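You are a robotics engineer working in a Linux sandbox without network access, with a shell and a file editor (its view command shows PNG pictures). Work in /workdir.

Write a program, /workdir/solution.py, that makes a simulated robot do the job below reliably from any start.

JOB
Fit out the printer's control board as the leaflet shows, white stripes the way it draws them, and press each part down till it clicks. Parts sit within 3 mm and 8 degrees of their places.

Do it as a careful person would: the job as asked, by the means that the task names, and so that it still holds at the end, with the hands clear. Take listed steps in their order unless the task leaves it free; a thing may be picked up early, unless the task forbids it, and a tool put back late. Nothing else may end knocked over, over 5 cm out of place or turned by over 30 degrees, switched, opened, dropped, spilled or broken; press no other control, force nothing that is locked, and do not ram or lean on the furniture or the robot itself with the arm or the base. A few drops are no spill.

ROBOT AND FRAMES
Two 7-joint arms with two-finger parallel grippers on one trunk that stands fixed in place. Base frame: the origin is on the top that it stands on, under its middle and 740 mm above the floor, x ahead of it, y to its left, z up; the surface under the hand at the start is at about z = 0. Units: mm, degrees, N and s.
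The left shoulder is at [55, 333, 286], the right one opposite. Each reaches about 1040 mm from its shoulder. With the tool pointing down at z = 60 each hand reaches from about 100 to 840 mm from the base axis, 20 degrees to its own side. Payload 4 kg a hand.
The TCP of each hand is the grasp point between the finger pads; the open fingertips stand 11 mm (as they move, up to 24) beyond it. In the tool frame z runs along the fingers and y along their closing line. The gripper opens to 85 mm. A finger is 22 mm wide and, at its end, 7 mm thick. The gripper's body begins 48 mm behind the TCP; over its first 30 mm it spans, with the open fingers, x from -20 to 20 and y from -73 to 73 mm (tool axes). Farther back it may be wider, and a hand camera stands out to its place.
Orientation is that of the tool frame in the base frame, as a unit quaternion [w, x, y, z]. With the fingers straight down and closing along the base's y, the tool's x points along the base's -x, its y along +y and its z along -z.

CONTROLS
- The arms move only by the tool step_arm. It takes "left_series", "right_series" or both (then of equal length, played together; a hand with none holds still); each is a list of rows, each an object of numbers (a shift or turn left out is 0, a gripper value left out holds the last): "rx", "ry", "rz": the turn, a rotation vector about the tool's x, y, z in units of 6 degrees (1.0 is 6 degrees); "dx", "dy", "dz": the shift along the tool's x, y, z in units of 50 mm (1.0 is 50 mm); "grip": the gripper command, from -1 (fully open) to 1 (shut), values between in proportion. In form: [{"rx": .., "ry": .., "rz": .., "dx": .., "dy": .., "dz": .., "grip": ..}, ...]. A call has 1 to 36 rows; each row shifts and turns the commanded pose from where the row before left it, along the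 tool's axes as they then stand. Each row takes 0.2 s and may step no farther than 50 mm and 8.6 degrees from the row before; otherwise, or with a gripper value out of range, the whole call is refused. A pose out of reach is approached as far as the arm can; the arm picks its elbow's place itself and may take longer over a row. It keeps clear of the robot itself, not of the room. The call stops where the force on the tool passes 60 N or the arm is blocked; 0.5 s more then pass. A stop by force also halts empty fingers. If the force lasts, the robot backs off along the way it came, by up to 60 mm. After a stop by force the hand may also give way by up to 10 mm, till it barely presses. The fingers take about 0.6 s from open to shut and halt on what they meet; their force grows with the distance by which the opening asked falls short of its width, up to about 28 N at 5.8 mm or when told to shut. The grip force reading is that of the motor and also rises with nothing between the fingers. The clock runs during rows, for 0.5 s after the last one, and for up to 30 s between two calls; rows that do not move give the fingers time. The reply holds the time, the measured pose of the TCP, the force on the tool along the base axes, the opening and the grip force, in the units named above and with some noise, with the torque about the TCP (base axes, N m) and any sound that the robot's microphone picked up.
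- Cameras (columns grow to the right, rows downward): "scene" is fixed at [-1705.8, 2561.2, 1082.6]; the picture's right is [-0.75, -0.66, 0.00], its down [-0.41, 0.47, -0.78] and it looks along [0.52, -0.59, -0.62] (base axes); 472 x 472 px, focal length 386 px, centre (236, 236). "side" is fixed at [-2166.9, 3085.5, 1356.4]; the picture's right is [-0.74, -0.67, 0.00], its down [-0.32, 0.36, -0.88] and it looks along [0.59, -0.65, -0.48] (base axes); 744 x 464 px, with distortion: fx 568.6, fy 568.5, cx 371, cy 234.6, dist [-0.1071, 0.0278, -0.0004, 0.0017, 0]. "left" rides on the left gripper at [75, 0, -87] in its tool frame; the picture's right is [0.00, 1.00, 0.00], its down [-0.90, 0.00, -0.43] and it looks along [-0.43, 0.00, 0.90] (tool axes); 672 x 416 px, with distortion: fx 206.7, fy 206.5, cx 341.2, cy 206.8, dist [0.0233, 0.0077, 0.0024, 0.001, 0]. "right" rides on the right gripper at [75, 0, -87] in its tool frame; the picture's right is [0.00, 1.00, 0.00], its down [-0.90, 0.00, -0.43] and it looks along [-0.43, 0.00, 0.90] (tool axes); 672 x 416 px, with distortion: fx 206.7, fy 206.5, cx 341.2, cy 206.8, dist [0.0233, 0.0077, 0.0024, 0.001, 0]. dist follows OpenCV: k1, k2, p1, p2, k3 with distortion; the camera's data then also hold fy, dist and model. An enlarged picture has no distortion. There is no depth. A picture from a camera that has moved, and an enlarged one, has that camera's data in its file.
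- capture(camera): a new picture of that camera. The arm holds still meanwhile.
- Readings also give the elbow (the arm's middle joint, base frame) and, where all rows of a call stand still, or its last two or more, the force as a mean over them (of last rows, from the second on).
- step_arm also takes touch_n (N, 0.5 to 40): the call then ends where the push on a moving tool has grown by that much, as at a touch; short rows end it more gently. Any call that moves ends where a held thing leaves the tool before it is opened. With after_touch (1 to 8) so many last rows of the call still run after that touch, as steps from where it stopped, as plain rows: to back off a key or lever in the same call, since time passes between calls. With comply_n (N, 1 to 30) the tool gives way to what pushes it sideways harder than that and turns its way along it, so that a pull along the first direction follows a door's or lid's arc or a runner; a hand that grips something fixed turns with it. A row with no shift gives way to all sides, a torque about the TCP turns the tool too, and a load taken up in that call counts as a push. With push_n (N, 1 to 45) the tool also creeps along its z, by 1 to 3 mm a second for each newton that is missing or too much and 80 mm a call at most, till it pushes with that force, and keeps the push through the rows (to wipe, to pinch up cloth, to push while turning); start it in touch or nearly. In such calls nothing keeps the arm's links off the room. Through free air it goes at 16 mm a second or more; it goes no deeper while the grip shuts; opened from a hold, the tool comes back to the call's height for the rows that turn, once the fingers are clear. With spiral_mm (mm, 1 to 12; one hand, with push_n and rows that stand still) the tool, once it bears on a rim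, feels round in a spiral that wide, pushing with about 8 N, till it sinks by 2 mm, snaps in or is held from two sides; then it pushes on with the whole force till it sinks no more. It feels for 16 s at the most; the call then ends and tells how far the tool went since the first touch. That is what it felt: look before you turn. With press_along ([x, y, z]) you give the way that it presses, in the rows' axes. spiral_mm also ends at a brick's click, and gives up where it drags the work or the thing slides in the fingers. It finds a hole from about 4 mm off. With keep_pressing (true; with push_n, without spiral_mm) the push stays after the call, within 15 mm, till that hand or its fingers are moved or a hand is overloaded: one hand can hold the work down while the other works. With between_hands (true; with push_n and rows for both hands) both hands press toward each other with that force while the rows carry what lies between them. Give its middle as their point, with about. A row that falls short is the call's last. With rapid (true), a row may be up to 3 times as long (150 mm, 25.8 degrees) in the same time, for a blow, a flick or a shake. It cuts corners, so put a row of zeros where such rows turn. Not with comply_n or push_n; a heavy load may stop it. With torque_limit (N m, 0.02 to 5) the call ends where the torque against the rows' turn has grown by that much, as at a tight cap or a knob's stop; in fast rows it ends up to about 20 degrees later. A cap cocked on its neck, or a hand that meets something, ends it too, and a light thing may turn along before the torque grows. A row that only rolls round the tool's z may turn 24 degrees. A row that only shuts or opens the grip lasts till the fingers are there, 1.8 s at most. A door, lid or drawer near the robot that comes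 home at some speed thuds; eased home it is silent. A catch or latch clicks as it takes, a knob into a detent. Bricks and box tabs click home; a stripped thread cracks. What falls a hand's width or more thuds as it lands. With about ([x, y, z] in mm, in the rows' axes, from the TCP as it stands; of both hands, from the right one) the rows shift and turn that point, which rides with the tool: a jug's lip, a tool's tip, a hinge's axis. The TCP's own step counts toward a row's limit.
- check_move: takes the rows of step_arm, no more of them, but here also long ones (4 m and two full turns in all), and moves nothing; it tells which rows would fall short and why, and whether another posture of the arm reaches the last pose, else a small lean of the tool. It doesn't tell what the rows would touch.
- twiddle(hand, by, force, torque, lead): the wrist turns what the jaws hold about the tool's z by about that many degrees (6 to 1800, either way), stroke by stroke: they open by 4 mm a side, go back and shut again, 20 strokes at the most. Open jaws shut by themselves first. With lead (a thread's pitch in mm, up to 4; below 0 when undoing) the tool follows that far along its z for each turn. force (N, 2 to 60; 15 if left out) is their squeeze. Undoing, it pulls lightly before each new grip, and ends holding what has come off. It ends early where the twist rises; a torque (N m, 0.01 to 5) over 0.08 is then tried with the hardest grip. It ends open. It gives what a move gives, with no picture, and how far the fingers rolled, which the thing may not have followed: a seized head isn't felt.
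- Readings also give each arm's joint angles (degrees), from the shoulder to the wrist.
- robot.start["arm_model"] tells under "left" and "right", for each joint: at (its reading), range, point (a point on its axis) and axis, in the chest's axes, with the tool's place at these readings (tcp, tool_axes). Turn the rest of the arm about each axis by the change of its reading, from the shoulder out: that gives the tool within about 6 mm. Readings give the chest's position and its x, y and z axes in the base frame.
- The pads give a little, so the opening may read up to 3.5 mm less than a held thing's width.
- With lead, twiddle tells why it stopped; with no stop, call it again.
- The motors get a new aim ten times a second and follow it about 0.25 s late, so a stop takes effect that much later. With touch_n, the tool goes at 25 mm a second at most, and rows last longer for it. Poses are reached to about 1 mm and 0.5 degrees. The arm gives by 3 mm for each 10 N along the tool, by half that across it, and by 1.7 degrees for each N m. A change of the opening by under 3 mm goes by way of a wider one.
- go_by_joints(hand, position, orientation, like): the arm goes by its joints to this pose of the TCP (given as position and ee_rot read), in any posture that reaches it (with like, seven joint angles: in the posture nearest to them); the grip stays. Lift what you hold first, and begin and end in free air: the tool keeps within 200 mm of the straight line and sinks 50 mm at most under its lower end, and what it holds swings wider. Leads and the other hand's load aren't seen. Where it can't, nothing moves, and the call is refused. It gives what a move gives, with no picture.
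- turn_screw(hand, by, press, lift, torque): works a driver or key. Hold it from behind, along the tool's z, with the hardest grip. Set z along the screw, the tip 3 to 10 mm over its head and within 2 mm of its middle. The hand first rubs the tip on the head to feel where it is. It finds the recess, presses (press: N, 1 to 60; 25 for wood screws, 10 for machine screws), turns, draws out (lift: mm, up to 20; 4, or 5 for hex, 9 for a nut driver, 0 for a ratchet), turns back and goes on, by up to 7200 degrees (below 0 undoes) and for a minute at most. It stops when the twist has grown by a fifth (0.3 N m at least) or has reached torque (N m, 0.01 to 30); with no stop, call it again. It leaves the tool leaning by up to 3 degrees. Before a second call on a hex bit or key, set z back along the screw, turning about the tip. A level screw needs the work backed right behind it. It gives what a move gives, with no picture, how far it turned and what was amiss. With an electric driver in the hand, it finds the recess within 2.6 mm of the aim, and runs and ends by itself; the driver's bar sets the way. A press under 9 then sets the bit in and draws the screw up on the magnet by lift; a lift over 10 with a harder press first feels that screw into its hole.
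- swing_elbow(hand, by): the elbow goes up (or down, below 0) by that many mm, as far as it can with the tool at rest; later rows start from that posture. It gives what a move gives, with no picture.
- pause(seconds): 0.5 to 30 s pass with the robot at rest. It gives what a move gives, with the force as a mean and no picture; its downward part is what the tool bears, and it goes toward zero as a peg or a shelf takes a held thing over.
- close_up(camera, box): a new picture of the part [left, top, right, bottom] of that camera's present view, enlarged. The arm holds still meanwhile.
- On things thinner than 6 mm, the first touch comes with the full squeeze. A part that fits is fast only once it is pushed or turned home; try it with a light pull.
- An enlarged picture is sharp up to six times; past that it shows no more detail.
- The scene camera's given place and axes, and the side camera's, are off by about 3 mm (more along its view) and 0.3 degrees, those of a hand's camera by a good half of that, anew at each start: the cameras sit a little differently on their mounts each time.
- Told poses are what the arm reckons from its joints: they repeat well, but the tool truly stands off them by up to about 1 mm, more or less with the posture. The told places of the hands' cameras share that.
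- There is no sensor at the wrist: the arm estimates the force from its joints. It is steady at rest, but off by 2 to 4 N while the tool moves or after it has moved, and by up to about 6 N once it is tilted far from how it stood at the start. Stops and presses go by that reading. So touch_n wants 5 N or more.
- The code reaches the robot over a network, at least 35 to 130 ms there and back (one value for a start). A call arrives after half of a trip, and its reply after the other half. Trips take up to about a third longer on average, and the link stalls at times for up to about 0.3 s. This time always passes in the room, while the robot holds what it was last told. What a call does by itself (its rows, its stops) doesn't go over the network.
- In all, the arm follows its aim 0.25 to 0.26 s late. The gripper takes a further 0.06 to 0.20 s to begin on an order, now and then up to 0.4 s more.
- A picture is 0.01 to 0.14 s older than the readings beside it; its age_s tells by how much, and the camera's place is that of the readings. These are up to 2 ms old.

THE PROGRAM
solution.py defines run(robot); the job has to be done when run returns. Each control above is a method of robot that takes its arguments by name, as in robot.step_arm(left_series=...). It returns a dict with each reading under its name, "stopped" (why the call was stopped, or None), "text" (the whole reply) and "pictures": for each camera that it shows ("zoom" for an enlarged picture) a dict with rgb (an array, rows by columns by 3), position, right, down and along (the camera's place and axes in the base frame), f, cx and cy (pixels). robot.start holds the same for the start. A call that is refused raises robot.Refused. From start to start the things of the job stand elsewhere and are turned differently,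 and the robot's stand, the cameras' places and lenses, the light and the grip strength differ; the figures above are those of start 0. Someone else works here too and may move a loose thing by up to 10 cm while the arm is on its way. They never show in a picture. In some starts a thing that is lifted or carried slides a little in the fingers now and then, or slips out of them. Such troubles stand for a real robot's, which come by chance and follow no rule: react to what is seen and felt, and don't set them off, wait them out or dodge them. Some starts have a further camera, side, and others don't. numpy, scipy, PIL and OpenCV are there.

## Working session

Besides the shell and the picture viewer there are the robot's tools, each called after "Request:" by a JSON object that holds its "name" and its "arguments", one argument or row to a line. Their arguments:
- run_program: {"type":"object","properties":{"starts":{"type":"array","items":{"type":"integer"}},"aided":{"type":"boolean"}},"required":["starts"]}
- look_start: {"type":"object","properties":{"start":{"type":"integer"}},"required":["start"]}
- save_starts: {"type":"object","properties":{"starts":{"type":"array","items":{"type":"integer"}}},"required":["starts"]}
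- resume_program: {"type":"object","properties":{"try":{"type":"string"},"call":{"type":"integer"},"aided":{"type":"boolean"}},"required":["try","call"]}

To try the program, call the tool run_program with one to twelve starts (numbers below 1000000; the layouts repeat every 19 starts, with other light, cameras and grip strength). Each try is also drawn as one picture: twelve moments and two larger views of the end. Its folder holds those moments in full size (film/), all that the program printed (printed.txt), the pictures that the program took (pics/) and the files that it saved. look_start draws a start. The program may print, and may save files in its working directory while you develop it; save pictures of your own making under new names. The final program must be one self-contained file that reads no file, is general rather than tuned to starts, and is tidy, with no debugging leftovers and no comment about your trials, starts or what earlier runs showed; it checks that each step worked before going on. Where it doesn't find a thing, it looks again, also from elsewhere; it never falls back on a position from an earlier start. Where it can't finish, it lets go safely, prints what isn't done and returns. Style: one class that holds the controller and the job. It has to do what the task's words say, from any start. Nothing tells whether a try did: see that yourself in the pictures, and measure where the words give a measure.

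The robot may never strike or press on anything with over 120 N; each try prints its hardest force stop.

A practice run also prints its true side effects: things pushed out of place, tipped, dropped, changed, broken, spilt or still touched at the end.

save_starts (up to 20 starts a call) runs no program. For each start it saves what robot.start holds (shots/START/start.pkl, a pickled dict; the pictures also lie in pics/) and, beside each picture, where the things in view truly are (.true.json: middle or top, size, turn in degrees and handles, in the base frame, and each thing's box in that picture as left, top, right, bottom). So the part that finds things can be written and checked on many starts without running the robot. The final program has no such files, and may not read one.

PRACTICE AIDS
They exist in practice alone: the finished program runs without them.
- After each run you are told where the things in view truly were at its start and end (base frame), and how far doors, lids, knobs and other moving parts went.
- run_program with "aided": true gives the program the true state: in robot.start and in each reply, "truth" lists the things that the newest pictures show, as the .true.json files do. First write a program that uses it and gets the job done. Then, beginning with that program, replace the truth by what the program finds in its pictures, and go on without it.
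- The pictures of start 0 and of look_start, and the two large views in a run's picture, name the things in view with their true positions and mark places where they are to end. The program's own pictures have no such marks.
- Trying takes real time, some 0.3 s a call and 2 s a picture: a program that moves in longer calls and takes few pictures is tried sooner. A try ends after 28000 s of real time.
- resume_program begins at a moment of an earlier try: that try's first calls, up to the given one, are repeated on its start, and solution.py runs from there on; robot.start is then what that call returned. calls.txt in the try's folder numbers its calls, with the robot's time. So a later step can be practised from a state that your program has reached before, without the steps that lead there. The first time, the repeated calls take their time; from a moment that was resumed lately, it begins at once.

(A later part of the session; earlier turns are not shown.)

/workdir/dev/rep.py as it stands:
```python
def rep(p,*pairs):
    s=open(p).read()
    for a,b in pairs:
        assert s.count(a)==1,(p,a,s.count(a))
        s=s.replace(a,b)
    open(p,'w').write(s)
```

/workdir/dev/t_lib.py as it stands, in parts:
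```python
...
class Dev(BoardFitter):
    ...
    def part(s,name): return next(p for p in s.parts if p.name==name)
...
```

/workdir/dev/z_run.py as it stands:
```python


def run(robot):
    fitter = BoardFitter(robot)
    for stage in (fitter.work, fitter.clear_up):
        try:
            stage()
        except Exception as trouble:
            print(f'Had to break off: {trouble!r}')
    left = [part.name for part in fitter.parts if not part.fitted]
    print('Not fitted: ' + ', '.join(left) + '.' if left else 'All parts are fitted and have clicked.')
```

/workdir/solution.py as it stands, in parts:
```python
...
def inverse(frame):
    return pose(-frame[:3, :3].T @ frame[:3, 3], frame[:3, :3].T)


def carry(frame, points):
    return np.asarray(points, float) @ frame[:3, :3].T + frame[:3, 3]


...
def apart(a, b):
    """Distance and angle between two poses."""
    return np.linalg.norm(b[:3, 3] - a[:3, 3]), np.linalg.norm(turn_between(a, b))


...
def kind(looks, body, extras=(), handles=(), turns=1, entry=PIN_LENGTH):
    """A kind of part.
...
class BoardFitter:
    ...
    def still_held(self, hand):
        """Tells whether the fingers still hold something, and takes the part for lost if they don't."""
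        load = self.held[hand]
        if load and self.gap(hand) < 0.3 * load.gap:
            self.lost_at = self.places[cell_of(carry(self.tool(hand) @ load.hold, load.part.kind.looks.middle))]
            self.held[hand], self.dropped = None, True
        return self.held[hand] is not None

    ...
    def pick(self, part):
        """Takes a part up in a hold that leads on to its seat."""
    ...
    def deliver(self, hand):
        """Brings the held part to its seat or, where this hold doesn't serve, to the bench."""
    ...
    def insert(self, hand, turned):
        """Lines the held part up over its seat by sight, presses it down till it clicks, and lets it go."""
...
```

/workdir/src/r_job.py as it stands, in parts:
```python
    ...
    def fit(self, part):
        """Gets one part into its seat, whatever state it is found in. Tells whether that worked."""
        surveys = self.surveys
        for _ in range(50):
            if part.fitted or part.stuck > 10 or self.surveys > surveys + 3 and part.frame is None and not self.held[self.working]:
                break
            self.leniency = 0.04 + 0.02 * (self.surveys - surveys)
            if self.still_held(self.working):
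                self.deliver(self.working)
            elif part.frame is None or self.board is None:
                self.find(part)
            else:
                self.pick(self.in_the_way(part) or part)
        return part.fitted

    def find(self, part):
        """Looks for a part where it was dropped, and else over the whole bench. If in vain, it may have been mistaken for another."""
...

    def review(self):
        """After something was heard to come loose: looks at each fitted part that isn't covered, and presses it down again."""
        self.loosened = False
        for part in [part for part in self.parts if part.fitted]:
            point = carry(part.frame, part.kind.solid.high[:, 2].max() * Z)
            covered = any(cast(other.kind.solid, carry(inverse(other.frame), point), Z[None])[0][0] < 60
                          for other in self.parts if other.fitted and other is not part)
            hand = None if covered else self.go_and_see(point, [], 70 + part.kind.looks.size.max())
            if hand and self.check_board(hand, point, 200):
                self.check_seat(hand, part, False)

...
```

View /tmp/m1.png

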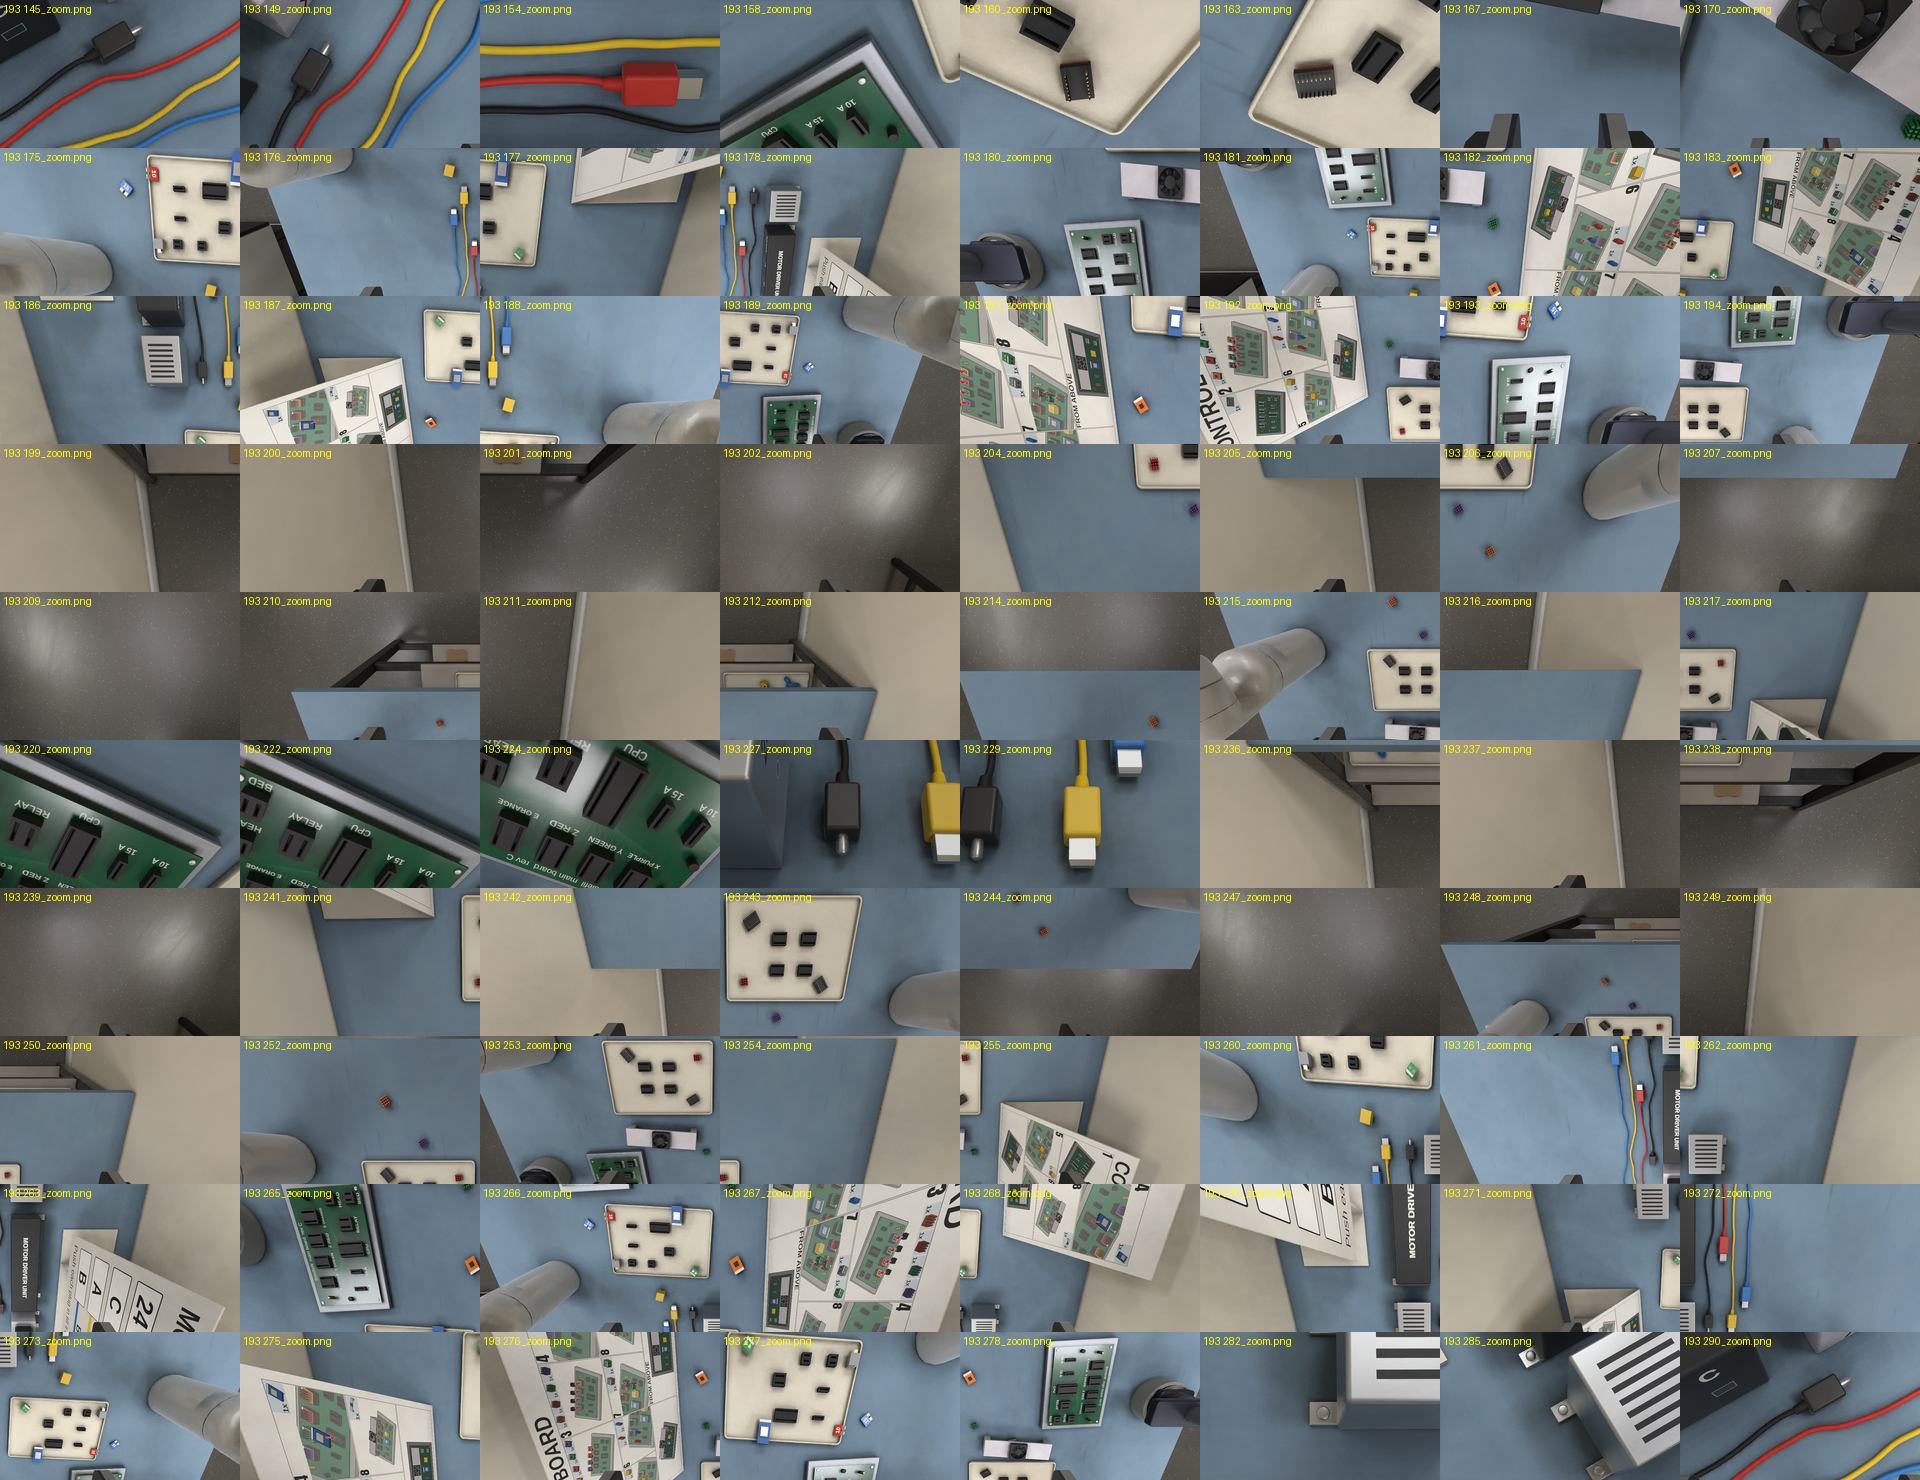

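```bash
cd /workdir && sed -n 1026,1108p solution.py; sed -n 1173,1185p solution.py; sed -n 1476,1588p solution.py; sed -n 1659,1695p solution.py; sed -n 1747,1760p solution.py; sed -n 1860,1873p solution.py; grep -n "def find(" src/*.py; cat dev/build.sh
```

```text
    """How a part that lay at a pose in the tool's frame sits once the pads have shut round a point of it."""
    across = abs(hold[1, :3]).argmax()
    rotation = aligning(hold[:3, across] * np.sign(hold[1, across]), Y) @ hold[:3, :3]
    return pose(carry(hold, grip) * (1, 0, 1) - rotation @ grip, rotation)


def fit_in_fingers(view, kind, colour, hold):
    """A held part's pose in the tool's frame, and how firm that fit is. hold is where it was; it may have slid since."""
    back, middle = inverse(view.tool), carry(hold, kind.body.middle)
    local = Record(**{**vars(view), 'pose': back @ view.pose})
    occluders = [(shape, back @ frame) for shape, frame in view.occluders]
    across = unit(np.cross(Y, middle - local.pose[:3, 3]))

    def fitted(shift, lean, freedom, reaches):
        start = pose(middle + shift * across, turn(Y, lean)) @ shifted(hold, -middle)
        frame = refine([local], kind.looks, start, freedom, reaches, occluders)[0]
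        firm = firmness(local, kind.looks, frame, occluders, ways=[90], unseen=0.5)
        change = 0.03 * np.linalg.norm(carry(frame, kind.body.middle) - middle) + 0.008 * apart(hold, frame)[1]
        shades = paint_match(view, kind.looks, view.tool @ frame, colour)[1]
        return Record(frame=frame, firm=firm, rank=firm + 0.4 * shades - change)

    answers = [fitted(0, 0, (0.3, 0.3, 0.3, 0.4, 0.4, 0.4), (0.8, 0.6, 0.4))]
    answers[0].rank += 0.1
    if answers[0].firm < 0.8:
        answers += [fitted(shift, lean, (0.8, 0.3, 0.8, 0.5, 3, 0.5), (1.2, 0.8, 0.5, 0.4))
                    for shift in (0, -1.2, 1.2, -2.5, 2.5, -4.5, 4.5, -6.5, 6.5) for lean in (0, -8, 8, -16, 16, -26, 26)]
    best = max(answers, key=lambda one: one.rank)
    return best.frame, best.firm


# ------------------------------------------------------------------ the controller and the job

HANDS = ('left', 'right')
OTHER = {'left': 'right', 'right': 'left'}
SIDE = {'left': 1, 'right': -1}
WIDE_OPEN = 85.0
MOST_LEAN = 68.0
HOVER = 45.0
STAGE_COST = 3.0
PLAIN = 0.72
SURVEY_STATIONS = {'left': ((720, 90), (380, 90), (700, -90), (400, -90)),
                   'right': ((-380, -90), (-60, -90), (-420, 90), (-100, 90))}
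SURVEY_SHIFTS = ((390, 0), (340, 60), (420, -50))
JOINT_SWEEPS = np.array([1, 1, 0.7, 0.7, 0.4, 0.5, 0.2])
HAND_MARGINS = {'pad': 0.0, 'finger': 2.0, 'palm': 6.0, 'hand': 6.0}


def fixture(boxes, margin, frame=None):
    return Record(shape=model(boxes or [box('', 1, 1, -2, -1)]), frame=pose() if frame is None else frame, margin=margin)


class BoardFitter:
    """Finds the parts, brings each into a hold that suits its place, and presses it home."""

    def __init__(self, robot):
        self.robot = robot
        self.state = robot.start
        self.arms = {hand: read_arm(robot.start, hand) for hand in HANDS}
        self.aim = {hand: self.tool(hand) for hand in HANDS}
        self.lens = {hand: self.view_from(robot.start['pictures'][hand]) for hand in HANDS}
        self.mount = {hand: inverse(self.tool(hand)) @ self.lens[hand].pose for hand in HANDS}
        self.held = {hand: None for hand in HANDS}
        self.random = np.random.default_rng(0)
        self.board, self.dropped, self.loosened = None, False, False
        self.parts = [Record(name=f'{colour} {name}', colour=colour, kind=KINDS[name], kind_name=name, step=step,
                             seat=pose(seat), frame=None, not_at=[], pushes=[], sure=True, merit=1.0, fitted=False, turned=pose(),
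                             stripe_seen='white' not in KINDS[name].looks.paints, shunned=0.0, staged=0, stuck=0)
                      for step, entries in enumerate(STEPS) for colour, name, seat in entries]
        for one in KINDS.values():
            one.grasps, one.rests, one.templates = grasps(one), rests(one), templates(one.looks)
        self.anchors, self.trays, self.sounds, self.surveys, self.leniency = {}, [], [], 0, 0.0
        self.ground = np.ones((len(PLAN_Y), len(PLAN_X)), bool)
        self.litter = ~self.ground
        self.bare = self.blobs = self.places = self.lost_at = self.working = None
        self.fixtures = {
            'bench': fixture([box('', 3000, 3000, -50, 0)], -0.5),
            'columns': fixture([box('', 90, 90, 0, 335, *arm.shoulder[:2]) for arm in self.arms.values()], 10.0),
            'mast': fixture([box('', 110, 110, 0, 900, 0)], 10.0),
            'beyond': fixture([box('', 3000, 400, 0, 2000, 0, y) for y in (PLAN_Y[0] - 180, PLAN_Y[-1] + 200)]
                              + [box('', 400, 3000, 0, 2000, -450)], 0.0),
            'unseen': fixture([box('', 900, 3000, 0, 110, 550), box('', 500, 3000, 0, 280, 800)], 10.0)}

    # -------------------------------------------------------------- readings
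    def scenery(self):
        """The trays and the board, each with its pose."""
        return self.trays + ([] if self.board is None else [(BOARD, self.board)])

    def obstacles(self, without=(), idle=None):
        """All that stands in the way, but for some parts; with idle, also that arm as it stands."""
        groups = [solids(thing.shape, thing.frame, thing.margin) for thing in self.fixtures.values()]
        groups += [solids(shape, frame, 0.3) for shape, frame in self.scenery()]
        for part in self.parts:
            if part.frame is not None and part not in without:
                groups.append(solids(part.kind.solid, part.frame, 0.5 if part.fitted else 1.5))
        return together(groups + [self.idle_arm(idle, self.joints(idle))] if idle else groups)

        def strange_at(height, cramped=False):
            """How strange each place looks in all views; where things may hide it from most of them, in two."""
            plans = np.array([plan_of(view, 1 - view.usual, height) for view in views])
            return np.sort(np.nan_to_num(plans), 0)[-2] if cramped else np.fmin.reduce(plans)

        self.places, strange = np.stack(np.meshgrid(PLAN_X, PLAN_Y, 6.0), -1)[:, :, 0], strange_at(6)
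        for shape, frame in self.scenery():
            floor, rim = (PCB_TOP, 8) if shape is BOARD else (4, 0)
            within = (abs(carry(inverse(frame), self.places)[..., :2]) < shape.size[:2] / 2 - rim).all(-1)
            strange[within] = np.fmax.reduce([strange_at(floor + lift, shape is BOARD)[within] for lift in (3, 9, 16)])
            self.places[within, 2] = floor + 8
        bare = np.nan_to_num(np.fmax.reduce([plan_of(view, share(view.tones, 'bench'), 0) for view in views]))
        top, wall = bench_outline(bare > 0.5)
        unknown = np.where(np.isnan(strange), (PLAN_X > 450) & (PLAN_Y < -400)[:, None], strange > 0.45) & top
        big = opened(ndimage.binary_fill_holes(ndimage.binary_closing(opened(unknown, 5), iterations=2)), 56)
        self.fixtures.pop('unseen', None)
        self.fixtures['wall'] = fixture([box('', 200, 4000, 0, 1200, 100, 1000)], 8.0, wall)
        heights = big_heights(big, (strange_at(90) > 0.45) & top, self.board)
        self.fixtures['tall'] = fixture(boxes_over(heights), 2.0)
        self.ground = top & ~ndimage.binary_dilation(heights > 0)
        self.blobs = unknown & self.ground
        self.bare = self.ground & np.isfinite(strange)
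        self.mark_clutter()

    def mark_clutter(self):
        """Takes the known parts out of the plan of unexplained blobs, and keeps clear of the rest."""
        for part in self.parts:
            if part.frame is not None:
                near = abs(carry(inverse(part.frame), self.places[self.blobs]) - part.kind.solid.middle)
                self.blobs[self.blobs] = (near > part.kind.solid.size / 2 + (1 if part.fitted else 7)).any(-1)
        clutter = opened(self.blobs, 5) & (self.places[..., 2] < PCB_TOP)
        heights = np.maximum.reduce([14 * clutter, 24 * opened(clutter, 12), 60 * opened(clutter, 28), 110 * opened(clutter, 44)])
        self.fixtures['clutter'] = fixture(boxes_over(heights), 0.5)

    def suspects(self, views):
        """The blobs that may be parts: the place of each, the parts' colours that it shows, its size and the doubt in it."""
        density = cv2.GaussianBlur(self.blobs.astype(np.float32), (0, 0), 5 / CELL) * (PLAN_Y > PLAN_Y[0] + 35)[:, None]
        patches, square = ndimage.label(self.blobs)[0], np.stack(np.meshgrid(*[range(-12, 13)] * 2, 0), -1)[:, :, 0]
        sizes, found = np.append(0, np.bincount(patches.ravel())[1:]) * CELL ** 2, []
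        while density.max() > 0.2:
            row, column = np.unravel_index(density.argmax(), density.shape)
            point, size = self.places[row, column], sizes[patches[max(0, row - 3):row + 4, max(0, column - 3):column + 4]].max()
            seen = [(sample(view.tones, pixels), sample(view.usual, pixels))
                    for view in self.views_of(views, point, 10) for pixels in [project(view, point + square)]]
            colours = {colour for colour in COLOURS if any(area_of(colour, *one) > 25 for one in seen)}
            found.append(Record(point=point, colours=colours, big=size > 1500,
                                doubt=4 * max(0, 0.5 - density.max()) + 1.5 * self.litter[row, column]))
            cv2.circle(density, (int(column), int(row)), int(22 / CELL), 0, -1)
        return found

    def survey(self):
        """Looks the bench over, and then closely at its blobs till every part is found."""
        views = self.overviews()
        self.read_bench(views)
        spots, last = self.suspects(views), np.array([400, 1000, 0]) if self.lost_at is None else self.lost_at
        for _ in range(10 + 2 * sum(part.frame is None for part in self.parts)):
            missing = [part for part in self.parts if part.frame is None or part.merit < PLAIN]
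            spots = [spot for spot in spots if self.blobs[np.linalg.norm(self.places - spot.point, axis=2) < 7].any()]
            if not missing or not spots:
                break
            spots.sort(key=lambda spot: np.linalg.norm(spot.point - last) / 1500 + spot.doubt + min(
                0.7 * sum(np.linalg.norm(spot.point - other) < 15 for other in part.not_at) - (part.colour in spot.colours)
                + (spot.big != (part.kind_name == 'fan bridge')) for part in missing))
            last = spots.pop(0).point
            if self.examine(last, missing):
                self.mark_clutter()
            else:
                for part in missing:
                    part.not_at.append(last)
        if all(part.frame is not None for part in self.parts):
            self.litter = ndimage.maximum_filter(self.blobs & (self.places[..., 2] < PCB_TOP), 5)

    # -------------------------------------------------------------- looking closely

    def go_and_see(self, point, eyes, distance, facing=Z):
        """Brings a hand's camera to where it sees a point well: on a face that looks some way, from another side than these eyes."""
        axes = [turn(Z, yaw) @ DOWN @ turn(Y, lean) for yaw in range(0, 360, 30) for lean in (-12, 10, 30, 50)]
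        tools = np.array([pose(point - rotation @ (10, 0, distance + more), rotation) for more in (0, 50) for rotation in axes])
        sights = (tools @ self.mount['left'])[:, :3, 3] - point
        costs = abs(np.degrees(np.arccos(unit(sights)[:, 2])) - 32) / 12 + np.linalg.norm(sights, axis=1) / 30
        costs += 20 * np.maximum(0, 0.55 - unit(sights) @ facing)
        for eye in eyes:
            costs += 6 * (unit(sights) @ unit(eye - point) > 0.8)
        for shape, frame in self.tall_things() + self.scenery() + [
                (part.kind.solid, part.frame) for part in self.parts if part.frame is not None]:
            costs += 3 * (cast(shape, carry(inverse(frame), point + 20 * unit(sights)), sights @ frame[:3, :3])[0] < 1)
        choices = []
        for hand in HANDS:
            options, awkward = postures(self.arms[hand], tools)
            awkward += abs(options - self.joints(hand)).max(2) / 80
            best = options[np.arange(len(tools)), awkward.argmin(1)]
            room = clearance(self.arm_bodies(hand, best, self.gap(hand)), together([self.obstacles(), self.parked_arm(OTHER[hand])]))
            choices += [(cost, hand, k) for k, cost in enumerate(costs + awkward.min(1) + 2 * (hand != self.working))
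                        if room[k] > 5 and np.isfinite(cost)]
        for _, hand, k in sorted(choices)[:4]:
            self.use(hand)
            if self.travel(hand, tools[k]):
                return hand
        return None

    def settle(self, kind, frame, eye, span, leaning=False):
        """Slides a part's pose along the line of sight till it rests on what is under it; if leaning, on a floor."""
        ray = unit(carry(frame, kind.looks.middle) - eye)
        frames = np.array([shifted(frame, ray * step) for step in np.arange(-span, span, 0.2)])
        things = self.scenery() + [(self.fixtures['bench'].shape, pose())]
        things += [(other.kind.solid, other.frame) for other in self.parts if other.fitted and not leaning]
        under = [solids(model([one for one in shape.boxes if not leaning or min(np.subtract(one[2], one[1])[:2]) > 50]), place, 0.0)
                 for shape, place in things]
        room = clearance(solids(kind.solid, frames, 0.0), together(under), 1.0)
        sunk = np.argmax(np.append(room, -9) < -2)
        free = np.flatnonzero(room[:sunk] > 0)
        return frames[max(free.max(initial=0), sunk - 14)] if 0 < sunk < len(frames) else frame

    def examine(self, point, parts, hints=()):
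        """Looks closely at a place, from several sides if need be. Tells whether one of some parts lies there."""
        eyes, earlier, size = [], [], max(70, min(1.5 * part.kind.looks.size.max() for part in parts))
        ease = 0 if self.litter[cell_of(point)] else self.leniency
        for attempt in range(3):
            hand = self.go_and_see(point, eyes, size + 20)
            if hand is None:
                return False
            view = self.explain(self.look_at(hand, point + size * (CORNERS - 0.5) * (1, 1, 0.3)), parts)
            eyes.append(view.pose[:3, 3])
            answers = self.identify(view, point, parts, [*hints, *earlier])
            if not answers or answers[0].merit < 0.45 - ease:
                return False
            best = answers[0]
            agreed = any(one.part.kind is best.part.kind and outlines_apart(best.part.kind, one.frame, best.frame) < 3.5 for one in earlier)
            rival = best.part.merit if best.part in parts and best.part.frame is not None else 0
            if best.merit > max(rival, PLAIN - 0.04 * attempt - ease * (1 + agreed)) and (best.sure or attempt):
                self.accept(best, view, parts)
                return True
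            earlier.append(best)
        return False

    def accept(self, answer, view, missing):
        """Takes an answer for true. If its part was thought to lie elsewhere, a missing one of that kind lies there."""
        part, kind = answer.part, answer.part.kind
        if part not in missing:
            twin = next(other for other in missing if other.kind is kind)
            twin.frame, twin.sure, twin.merit, twin.stripe_seen = part.frame, False, part.merit, part.stripe_seen
        leaning = answer.leaning or apart(answer.frame, laid_flat(kind, answer.frame))[1] > 5
        frame = self.settle(kind, answer.frame, view.pose[:3, 3], 5, leaning)
        stripe = stripe_turn(view, kind, frame)
        part.frame, part.stripe_seen = (frame, False) if stripe is None else (frame @ stripe, True)
        part.sure, part.merit = answer.sure, answer.merit

    # -------------------------------------------------------------- choosing a hold

    @staticmethod
    def free_spots(self, part, near):
        """Some places on the bare bench with room for a part, those near a point and the board first."""
        radius = np.linalg.norm(part.kind.solid.size) / 2 + 12
        room = np.minimum(ndimage.distance_transform_edt(self.bare & ~self.blobs) * CELL - radius,
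                          ndimage.distance_transform_edt(self.ground) * CELL - radius - 30)
        spots = (self.places * (1, 1, 0))[::8, ::8][room[::8, ::8] > 0]
        patch = model([box('', 1.6 * radius, 1.6 * radius, 9, 30)])
        spots = spots[clearance(solids(patch, [pose(spot) for spot in spots], 0.0), self.obstacles(without=[part])) > 7.9]
        chosen = []
        for spot in sorted(spots, key=lambda spot: np.linalg.norm(spot - near) + np.linalg.norm(spot - self.board[:3, 3])):
            if len(chosen) < 20 and all(np.linalg.norm(spot - other) > 70 for other in chosen):
                chosen.append(spot)
        return np.reshape(chosen, (-1, 3))

    def look_again(self, part):
        """Forgets where a part lay, and looks for it at that place."""
        hint = Record(part=part, frame=part.frame, sure=True)
        self.lost_at, part.frame = carry(part.frame, part.kind.looks.middle), None
        self.examine(self.lost_at, [part], [hint])

    def still_held(self, hand):
        """Tells whether the fingers still hold something, and takes the part for lost if they don't."""
        load = self.held[hand]
        if load and self.gap(hand) < 0.3 * load.gap:
            self.lost_at = self.places[cell_of(carry(self.tool(hand) @ load.hold, load.part.kind.looks.middle))]
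            self.held[hand], self.dropped = None, True
        return self.held[hand] is not None

src/r_job.py:18:    def find(self, part):
#!/bin/bash
# build.sh [dev files...]  -> solution.py
cd /workdir; cat src/[a-z]_*.py > solution.py; for f in "$@"; do cat dev/$f >> solution.py; done; python3 -m py_compile solution.py && python3 -c "import solution" && echo BUILT
```

```bash
cd /workdir && python - <<'EOF'
import sys; sys.path.insert(0,'dev')
from rep import rep
rep('src/r_job.py',
("""                self.find(part)
            else:""","""                self.find(part)
                if part.frame is None and self.surveys == surveys + 2:
                    self.uncover()
            else:"""),
("""    def review(self):""",'''    def uncover(self):
        """Sets the loose bridge down elsewhere, since a small part can lie hidden under it."""
        bridge = self.parts[-1]
        stood, solid = bridge.frame, bridge.kind.solid
        if stood is None or bridge.fitted or self.board is None:
            return
        self.bare &= (abs(carry(inverse(stood), self.places) - solid.middle) > solid.size / 2).any(-1)
        for _ in range(6):
            if self.still_held(self.working):
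                self.deliver(self.working)
            elif bridge.frame is not None and apart(stood, bridge.frame)[0] < 30:
                self.pick(bridge)
        bridge.stuck = 0

    def review(self):'''))
EOF
dev/build.sh z_run.py && diff bak/final1.py solution.py; grep -n "^STEPS" -A14 solution.py | tail -5; sed -n 1431,1453p solution.py
```

```text
BUILT
2216a2217,2218
>                 if part.frame is None and self.surveys == surveys + 2:
>                     self.uncover()
2230a2233,2246
> 
>     def uncover(self):
>         """Sets the loose bridge down elsewhere, since a small part can lie hidden under it."""
>         bridge = self.parts[-1]
>         stood, solid = bridge.frame, bridge.kind.solid
>         if stood is None or bridge.fitted or self.board is None:
>             return
>         self.bare &= (abs(carry(inverse(stood), self.places) - solid.middle) > solid.size / 2).any(-1)
>         for _ in range(6):
>             if self.still_held(self.working):
>                 self.deliver(self.working)
>             elif bridge.frame is not None and apart(stood, bridge.frame)[0] < 30:
>                 self.pick(bridge)
>         bridge.stuck = 0
201-
202-SOCKETS = [box('black', width, depth, PCB_TOP, SOCKET_TOP, x, y) for width, depth, x, y in (
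203-    *((19, 25, x, 30) for x in DRIVER_PLACES.values()), (7, 20, -62, -27), (7, 20, -34, -27),
204-    (22, 42, 0, -27), (19, 22, 36, -27), (16, 16, 70, -9), (16, 16, 70, -42))]
205-SOCKET_TOPS = model([(paint, (*low[:2], high[2]), high, radius) for paint, low, high, radius in SOCKETS])
    def overviews(self):
        """Pictures of the whole bench from above; each time from slightly other places."""
        views, (x, shift) = [], SURVEY_SHIFTS[self.surveys % len(SURVEY_SHIFTS)]
        self.surveys += 1
        for hand in (self.working, OTHER[self.working]) if self.anchors else HANDS[::-1]:
            self.use(hand)
            own, pads = [], []
            for y, yaw in SURVEY_STATIONS[hand]:
                if any(self.travel(hand, pose((x, y + shift + 75 * np.sign(yaw), z), turn(Z, yaw) @ DOWN)) for z in (430, 380, 320)):
                    if self.gap(hand) < WIDE_OPEN - 3:
                        self.set_gap(hand, WIDE_OPEN)
                    if hand not in self.anchors:
                        pads.append([self.look_at(hand, carry(self.tool(hand), pad.mean((0, 1)) + 22 * (CORNERS - 0.5)))
                                     for pad in pad_edges()])
                    own += [self.zoom(hand, (left, top, left + 220, top + 136)) for left in (131, 331) for top in (0, 112)]
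            if pads:
                self.calibrate(hand, pads)
                self.anchors[hand] = anchor_colours(own)
                for view in own:
                    view.pose = view.tool @ self.mount[hand]
            views += own
        return views
```

Request:
{"name": "run_program", "arguments": {
  "starts": [193]
}}

```text
start 193: the program ran to its end; ended at 1376 s after 809 calls; force stops 0; side effects: none; picture: runs/035_start193/film.png
truly, at the start (base frame, mm): control board middle [189.0, -31.0, 21.0], turned 93.0 degrees; purple motor driver middle [327.0, 59.0, 7.0], turned -173.0 degrees; green motor driver middle [388.0, 205.0, 11.0], turned 123.0 degrees; red motor driver middle [253.0, 302.0, 11.0], turned -143.0 degrees; orange motor driver middle [429.0, -52.0, 7.0], turned -150.0 degrees; processor module middle [359.0, -177.0, 15.0], turned 175.0 degrees; bed relay middle [306.0, -371.0, 12.0], turned -15.0 degrees; red fuse middle [211.0, -181.0, 9.0], turned 177.0 degrees; green terminal plug middle [393.0, -305.0, 16.0], turned -41.0 degrees; grey terminal plug middle [211.0, -290.0, 12.0], turned 131.0 degrees; purple heat sink middle [331.0, 361.0, 7.0], turned 122.0 degrees; green heat sink middle [418.0, 67.0, 7.0], turned -71.0 degrees; red heat sink middle [399.0, 297.0, 11.0], turned -174.0 degrees; orange heat sink middle [267.0, 430.0, 7.0], turned -151.0 degrees; fan bridge middle [314.0, 118.0, 24.0], turned -4.0 degrees; black plug middle [385.0, -430.0, 8.0], turned 0.0 degrees
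truly, at the end (base frame, mm): control board middle [188.0, -31.0, 21.0], turned 93.0 degrees; purple motor driver middle [161.0, -80.0, 32.0], turned 93.0 degrees; green motor driver middle [159.0, -49.0, 32.0], turned 93.0 degrees; red motor driver middle [157.0, -17.0, 32.0], turned 94.0 degrees; orange motor driver middle [155.0, 15.0, 32.0], turned 93.0 degrees; processor module middle [215.0, -29.0, 32.0], turned 93.0 degrees; bed relay middle [213.0, 7.0, 37.0], turned -87.0 degrees; blue fuse middle [217.0, -63.0, 34.0], turned -87.0 degrees; red fuse middle [219.0, -91.0, 34.0], turned -87.0 degrees; green terminal plug middle [226.0, 41.0, 36.0], turned 93.0 degrees; grey terminal plug middle [193.0, 39.0, 37.0], turned 93.0 degrees; purple heat sink middle [163.0, -80.0, 44.0], turned 3.0 degrees; green heat sink middle [161.0, -48.0, 44.0], turned 93.0 degrees; red heat sink middle [159.0, -16.0, 44.0], turned 93.0 degrees; orange heat sink middle [157.0, 15.0, 44.0], turned 93.0 degrees; fan bridge middle [158.0, -33.0, 46.0], turned -86.0 degrees
All parts are fitted and have clicked.
```

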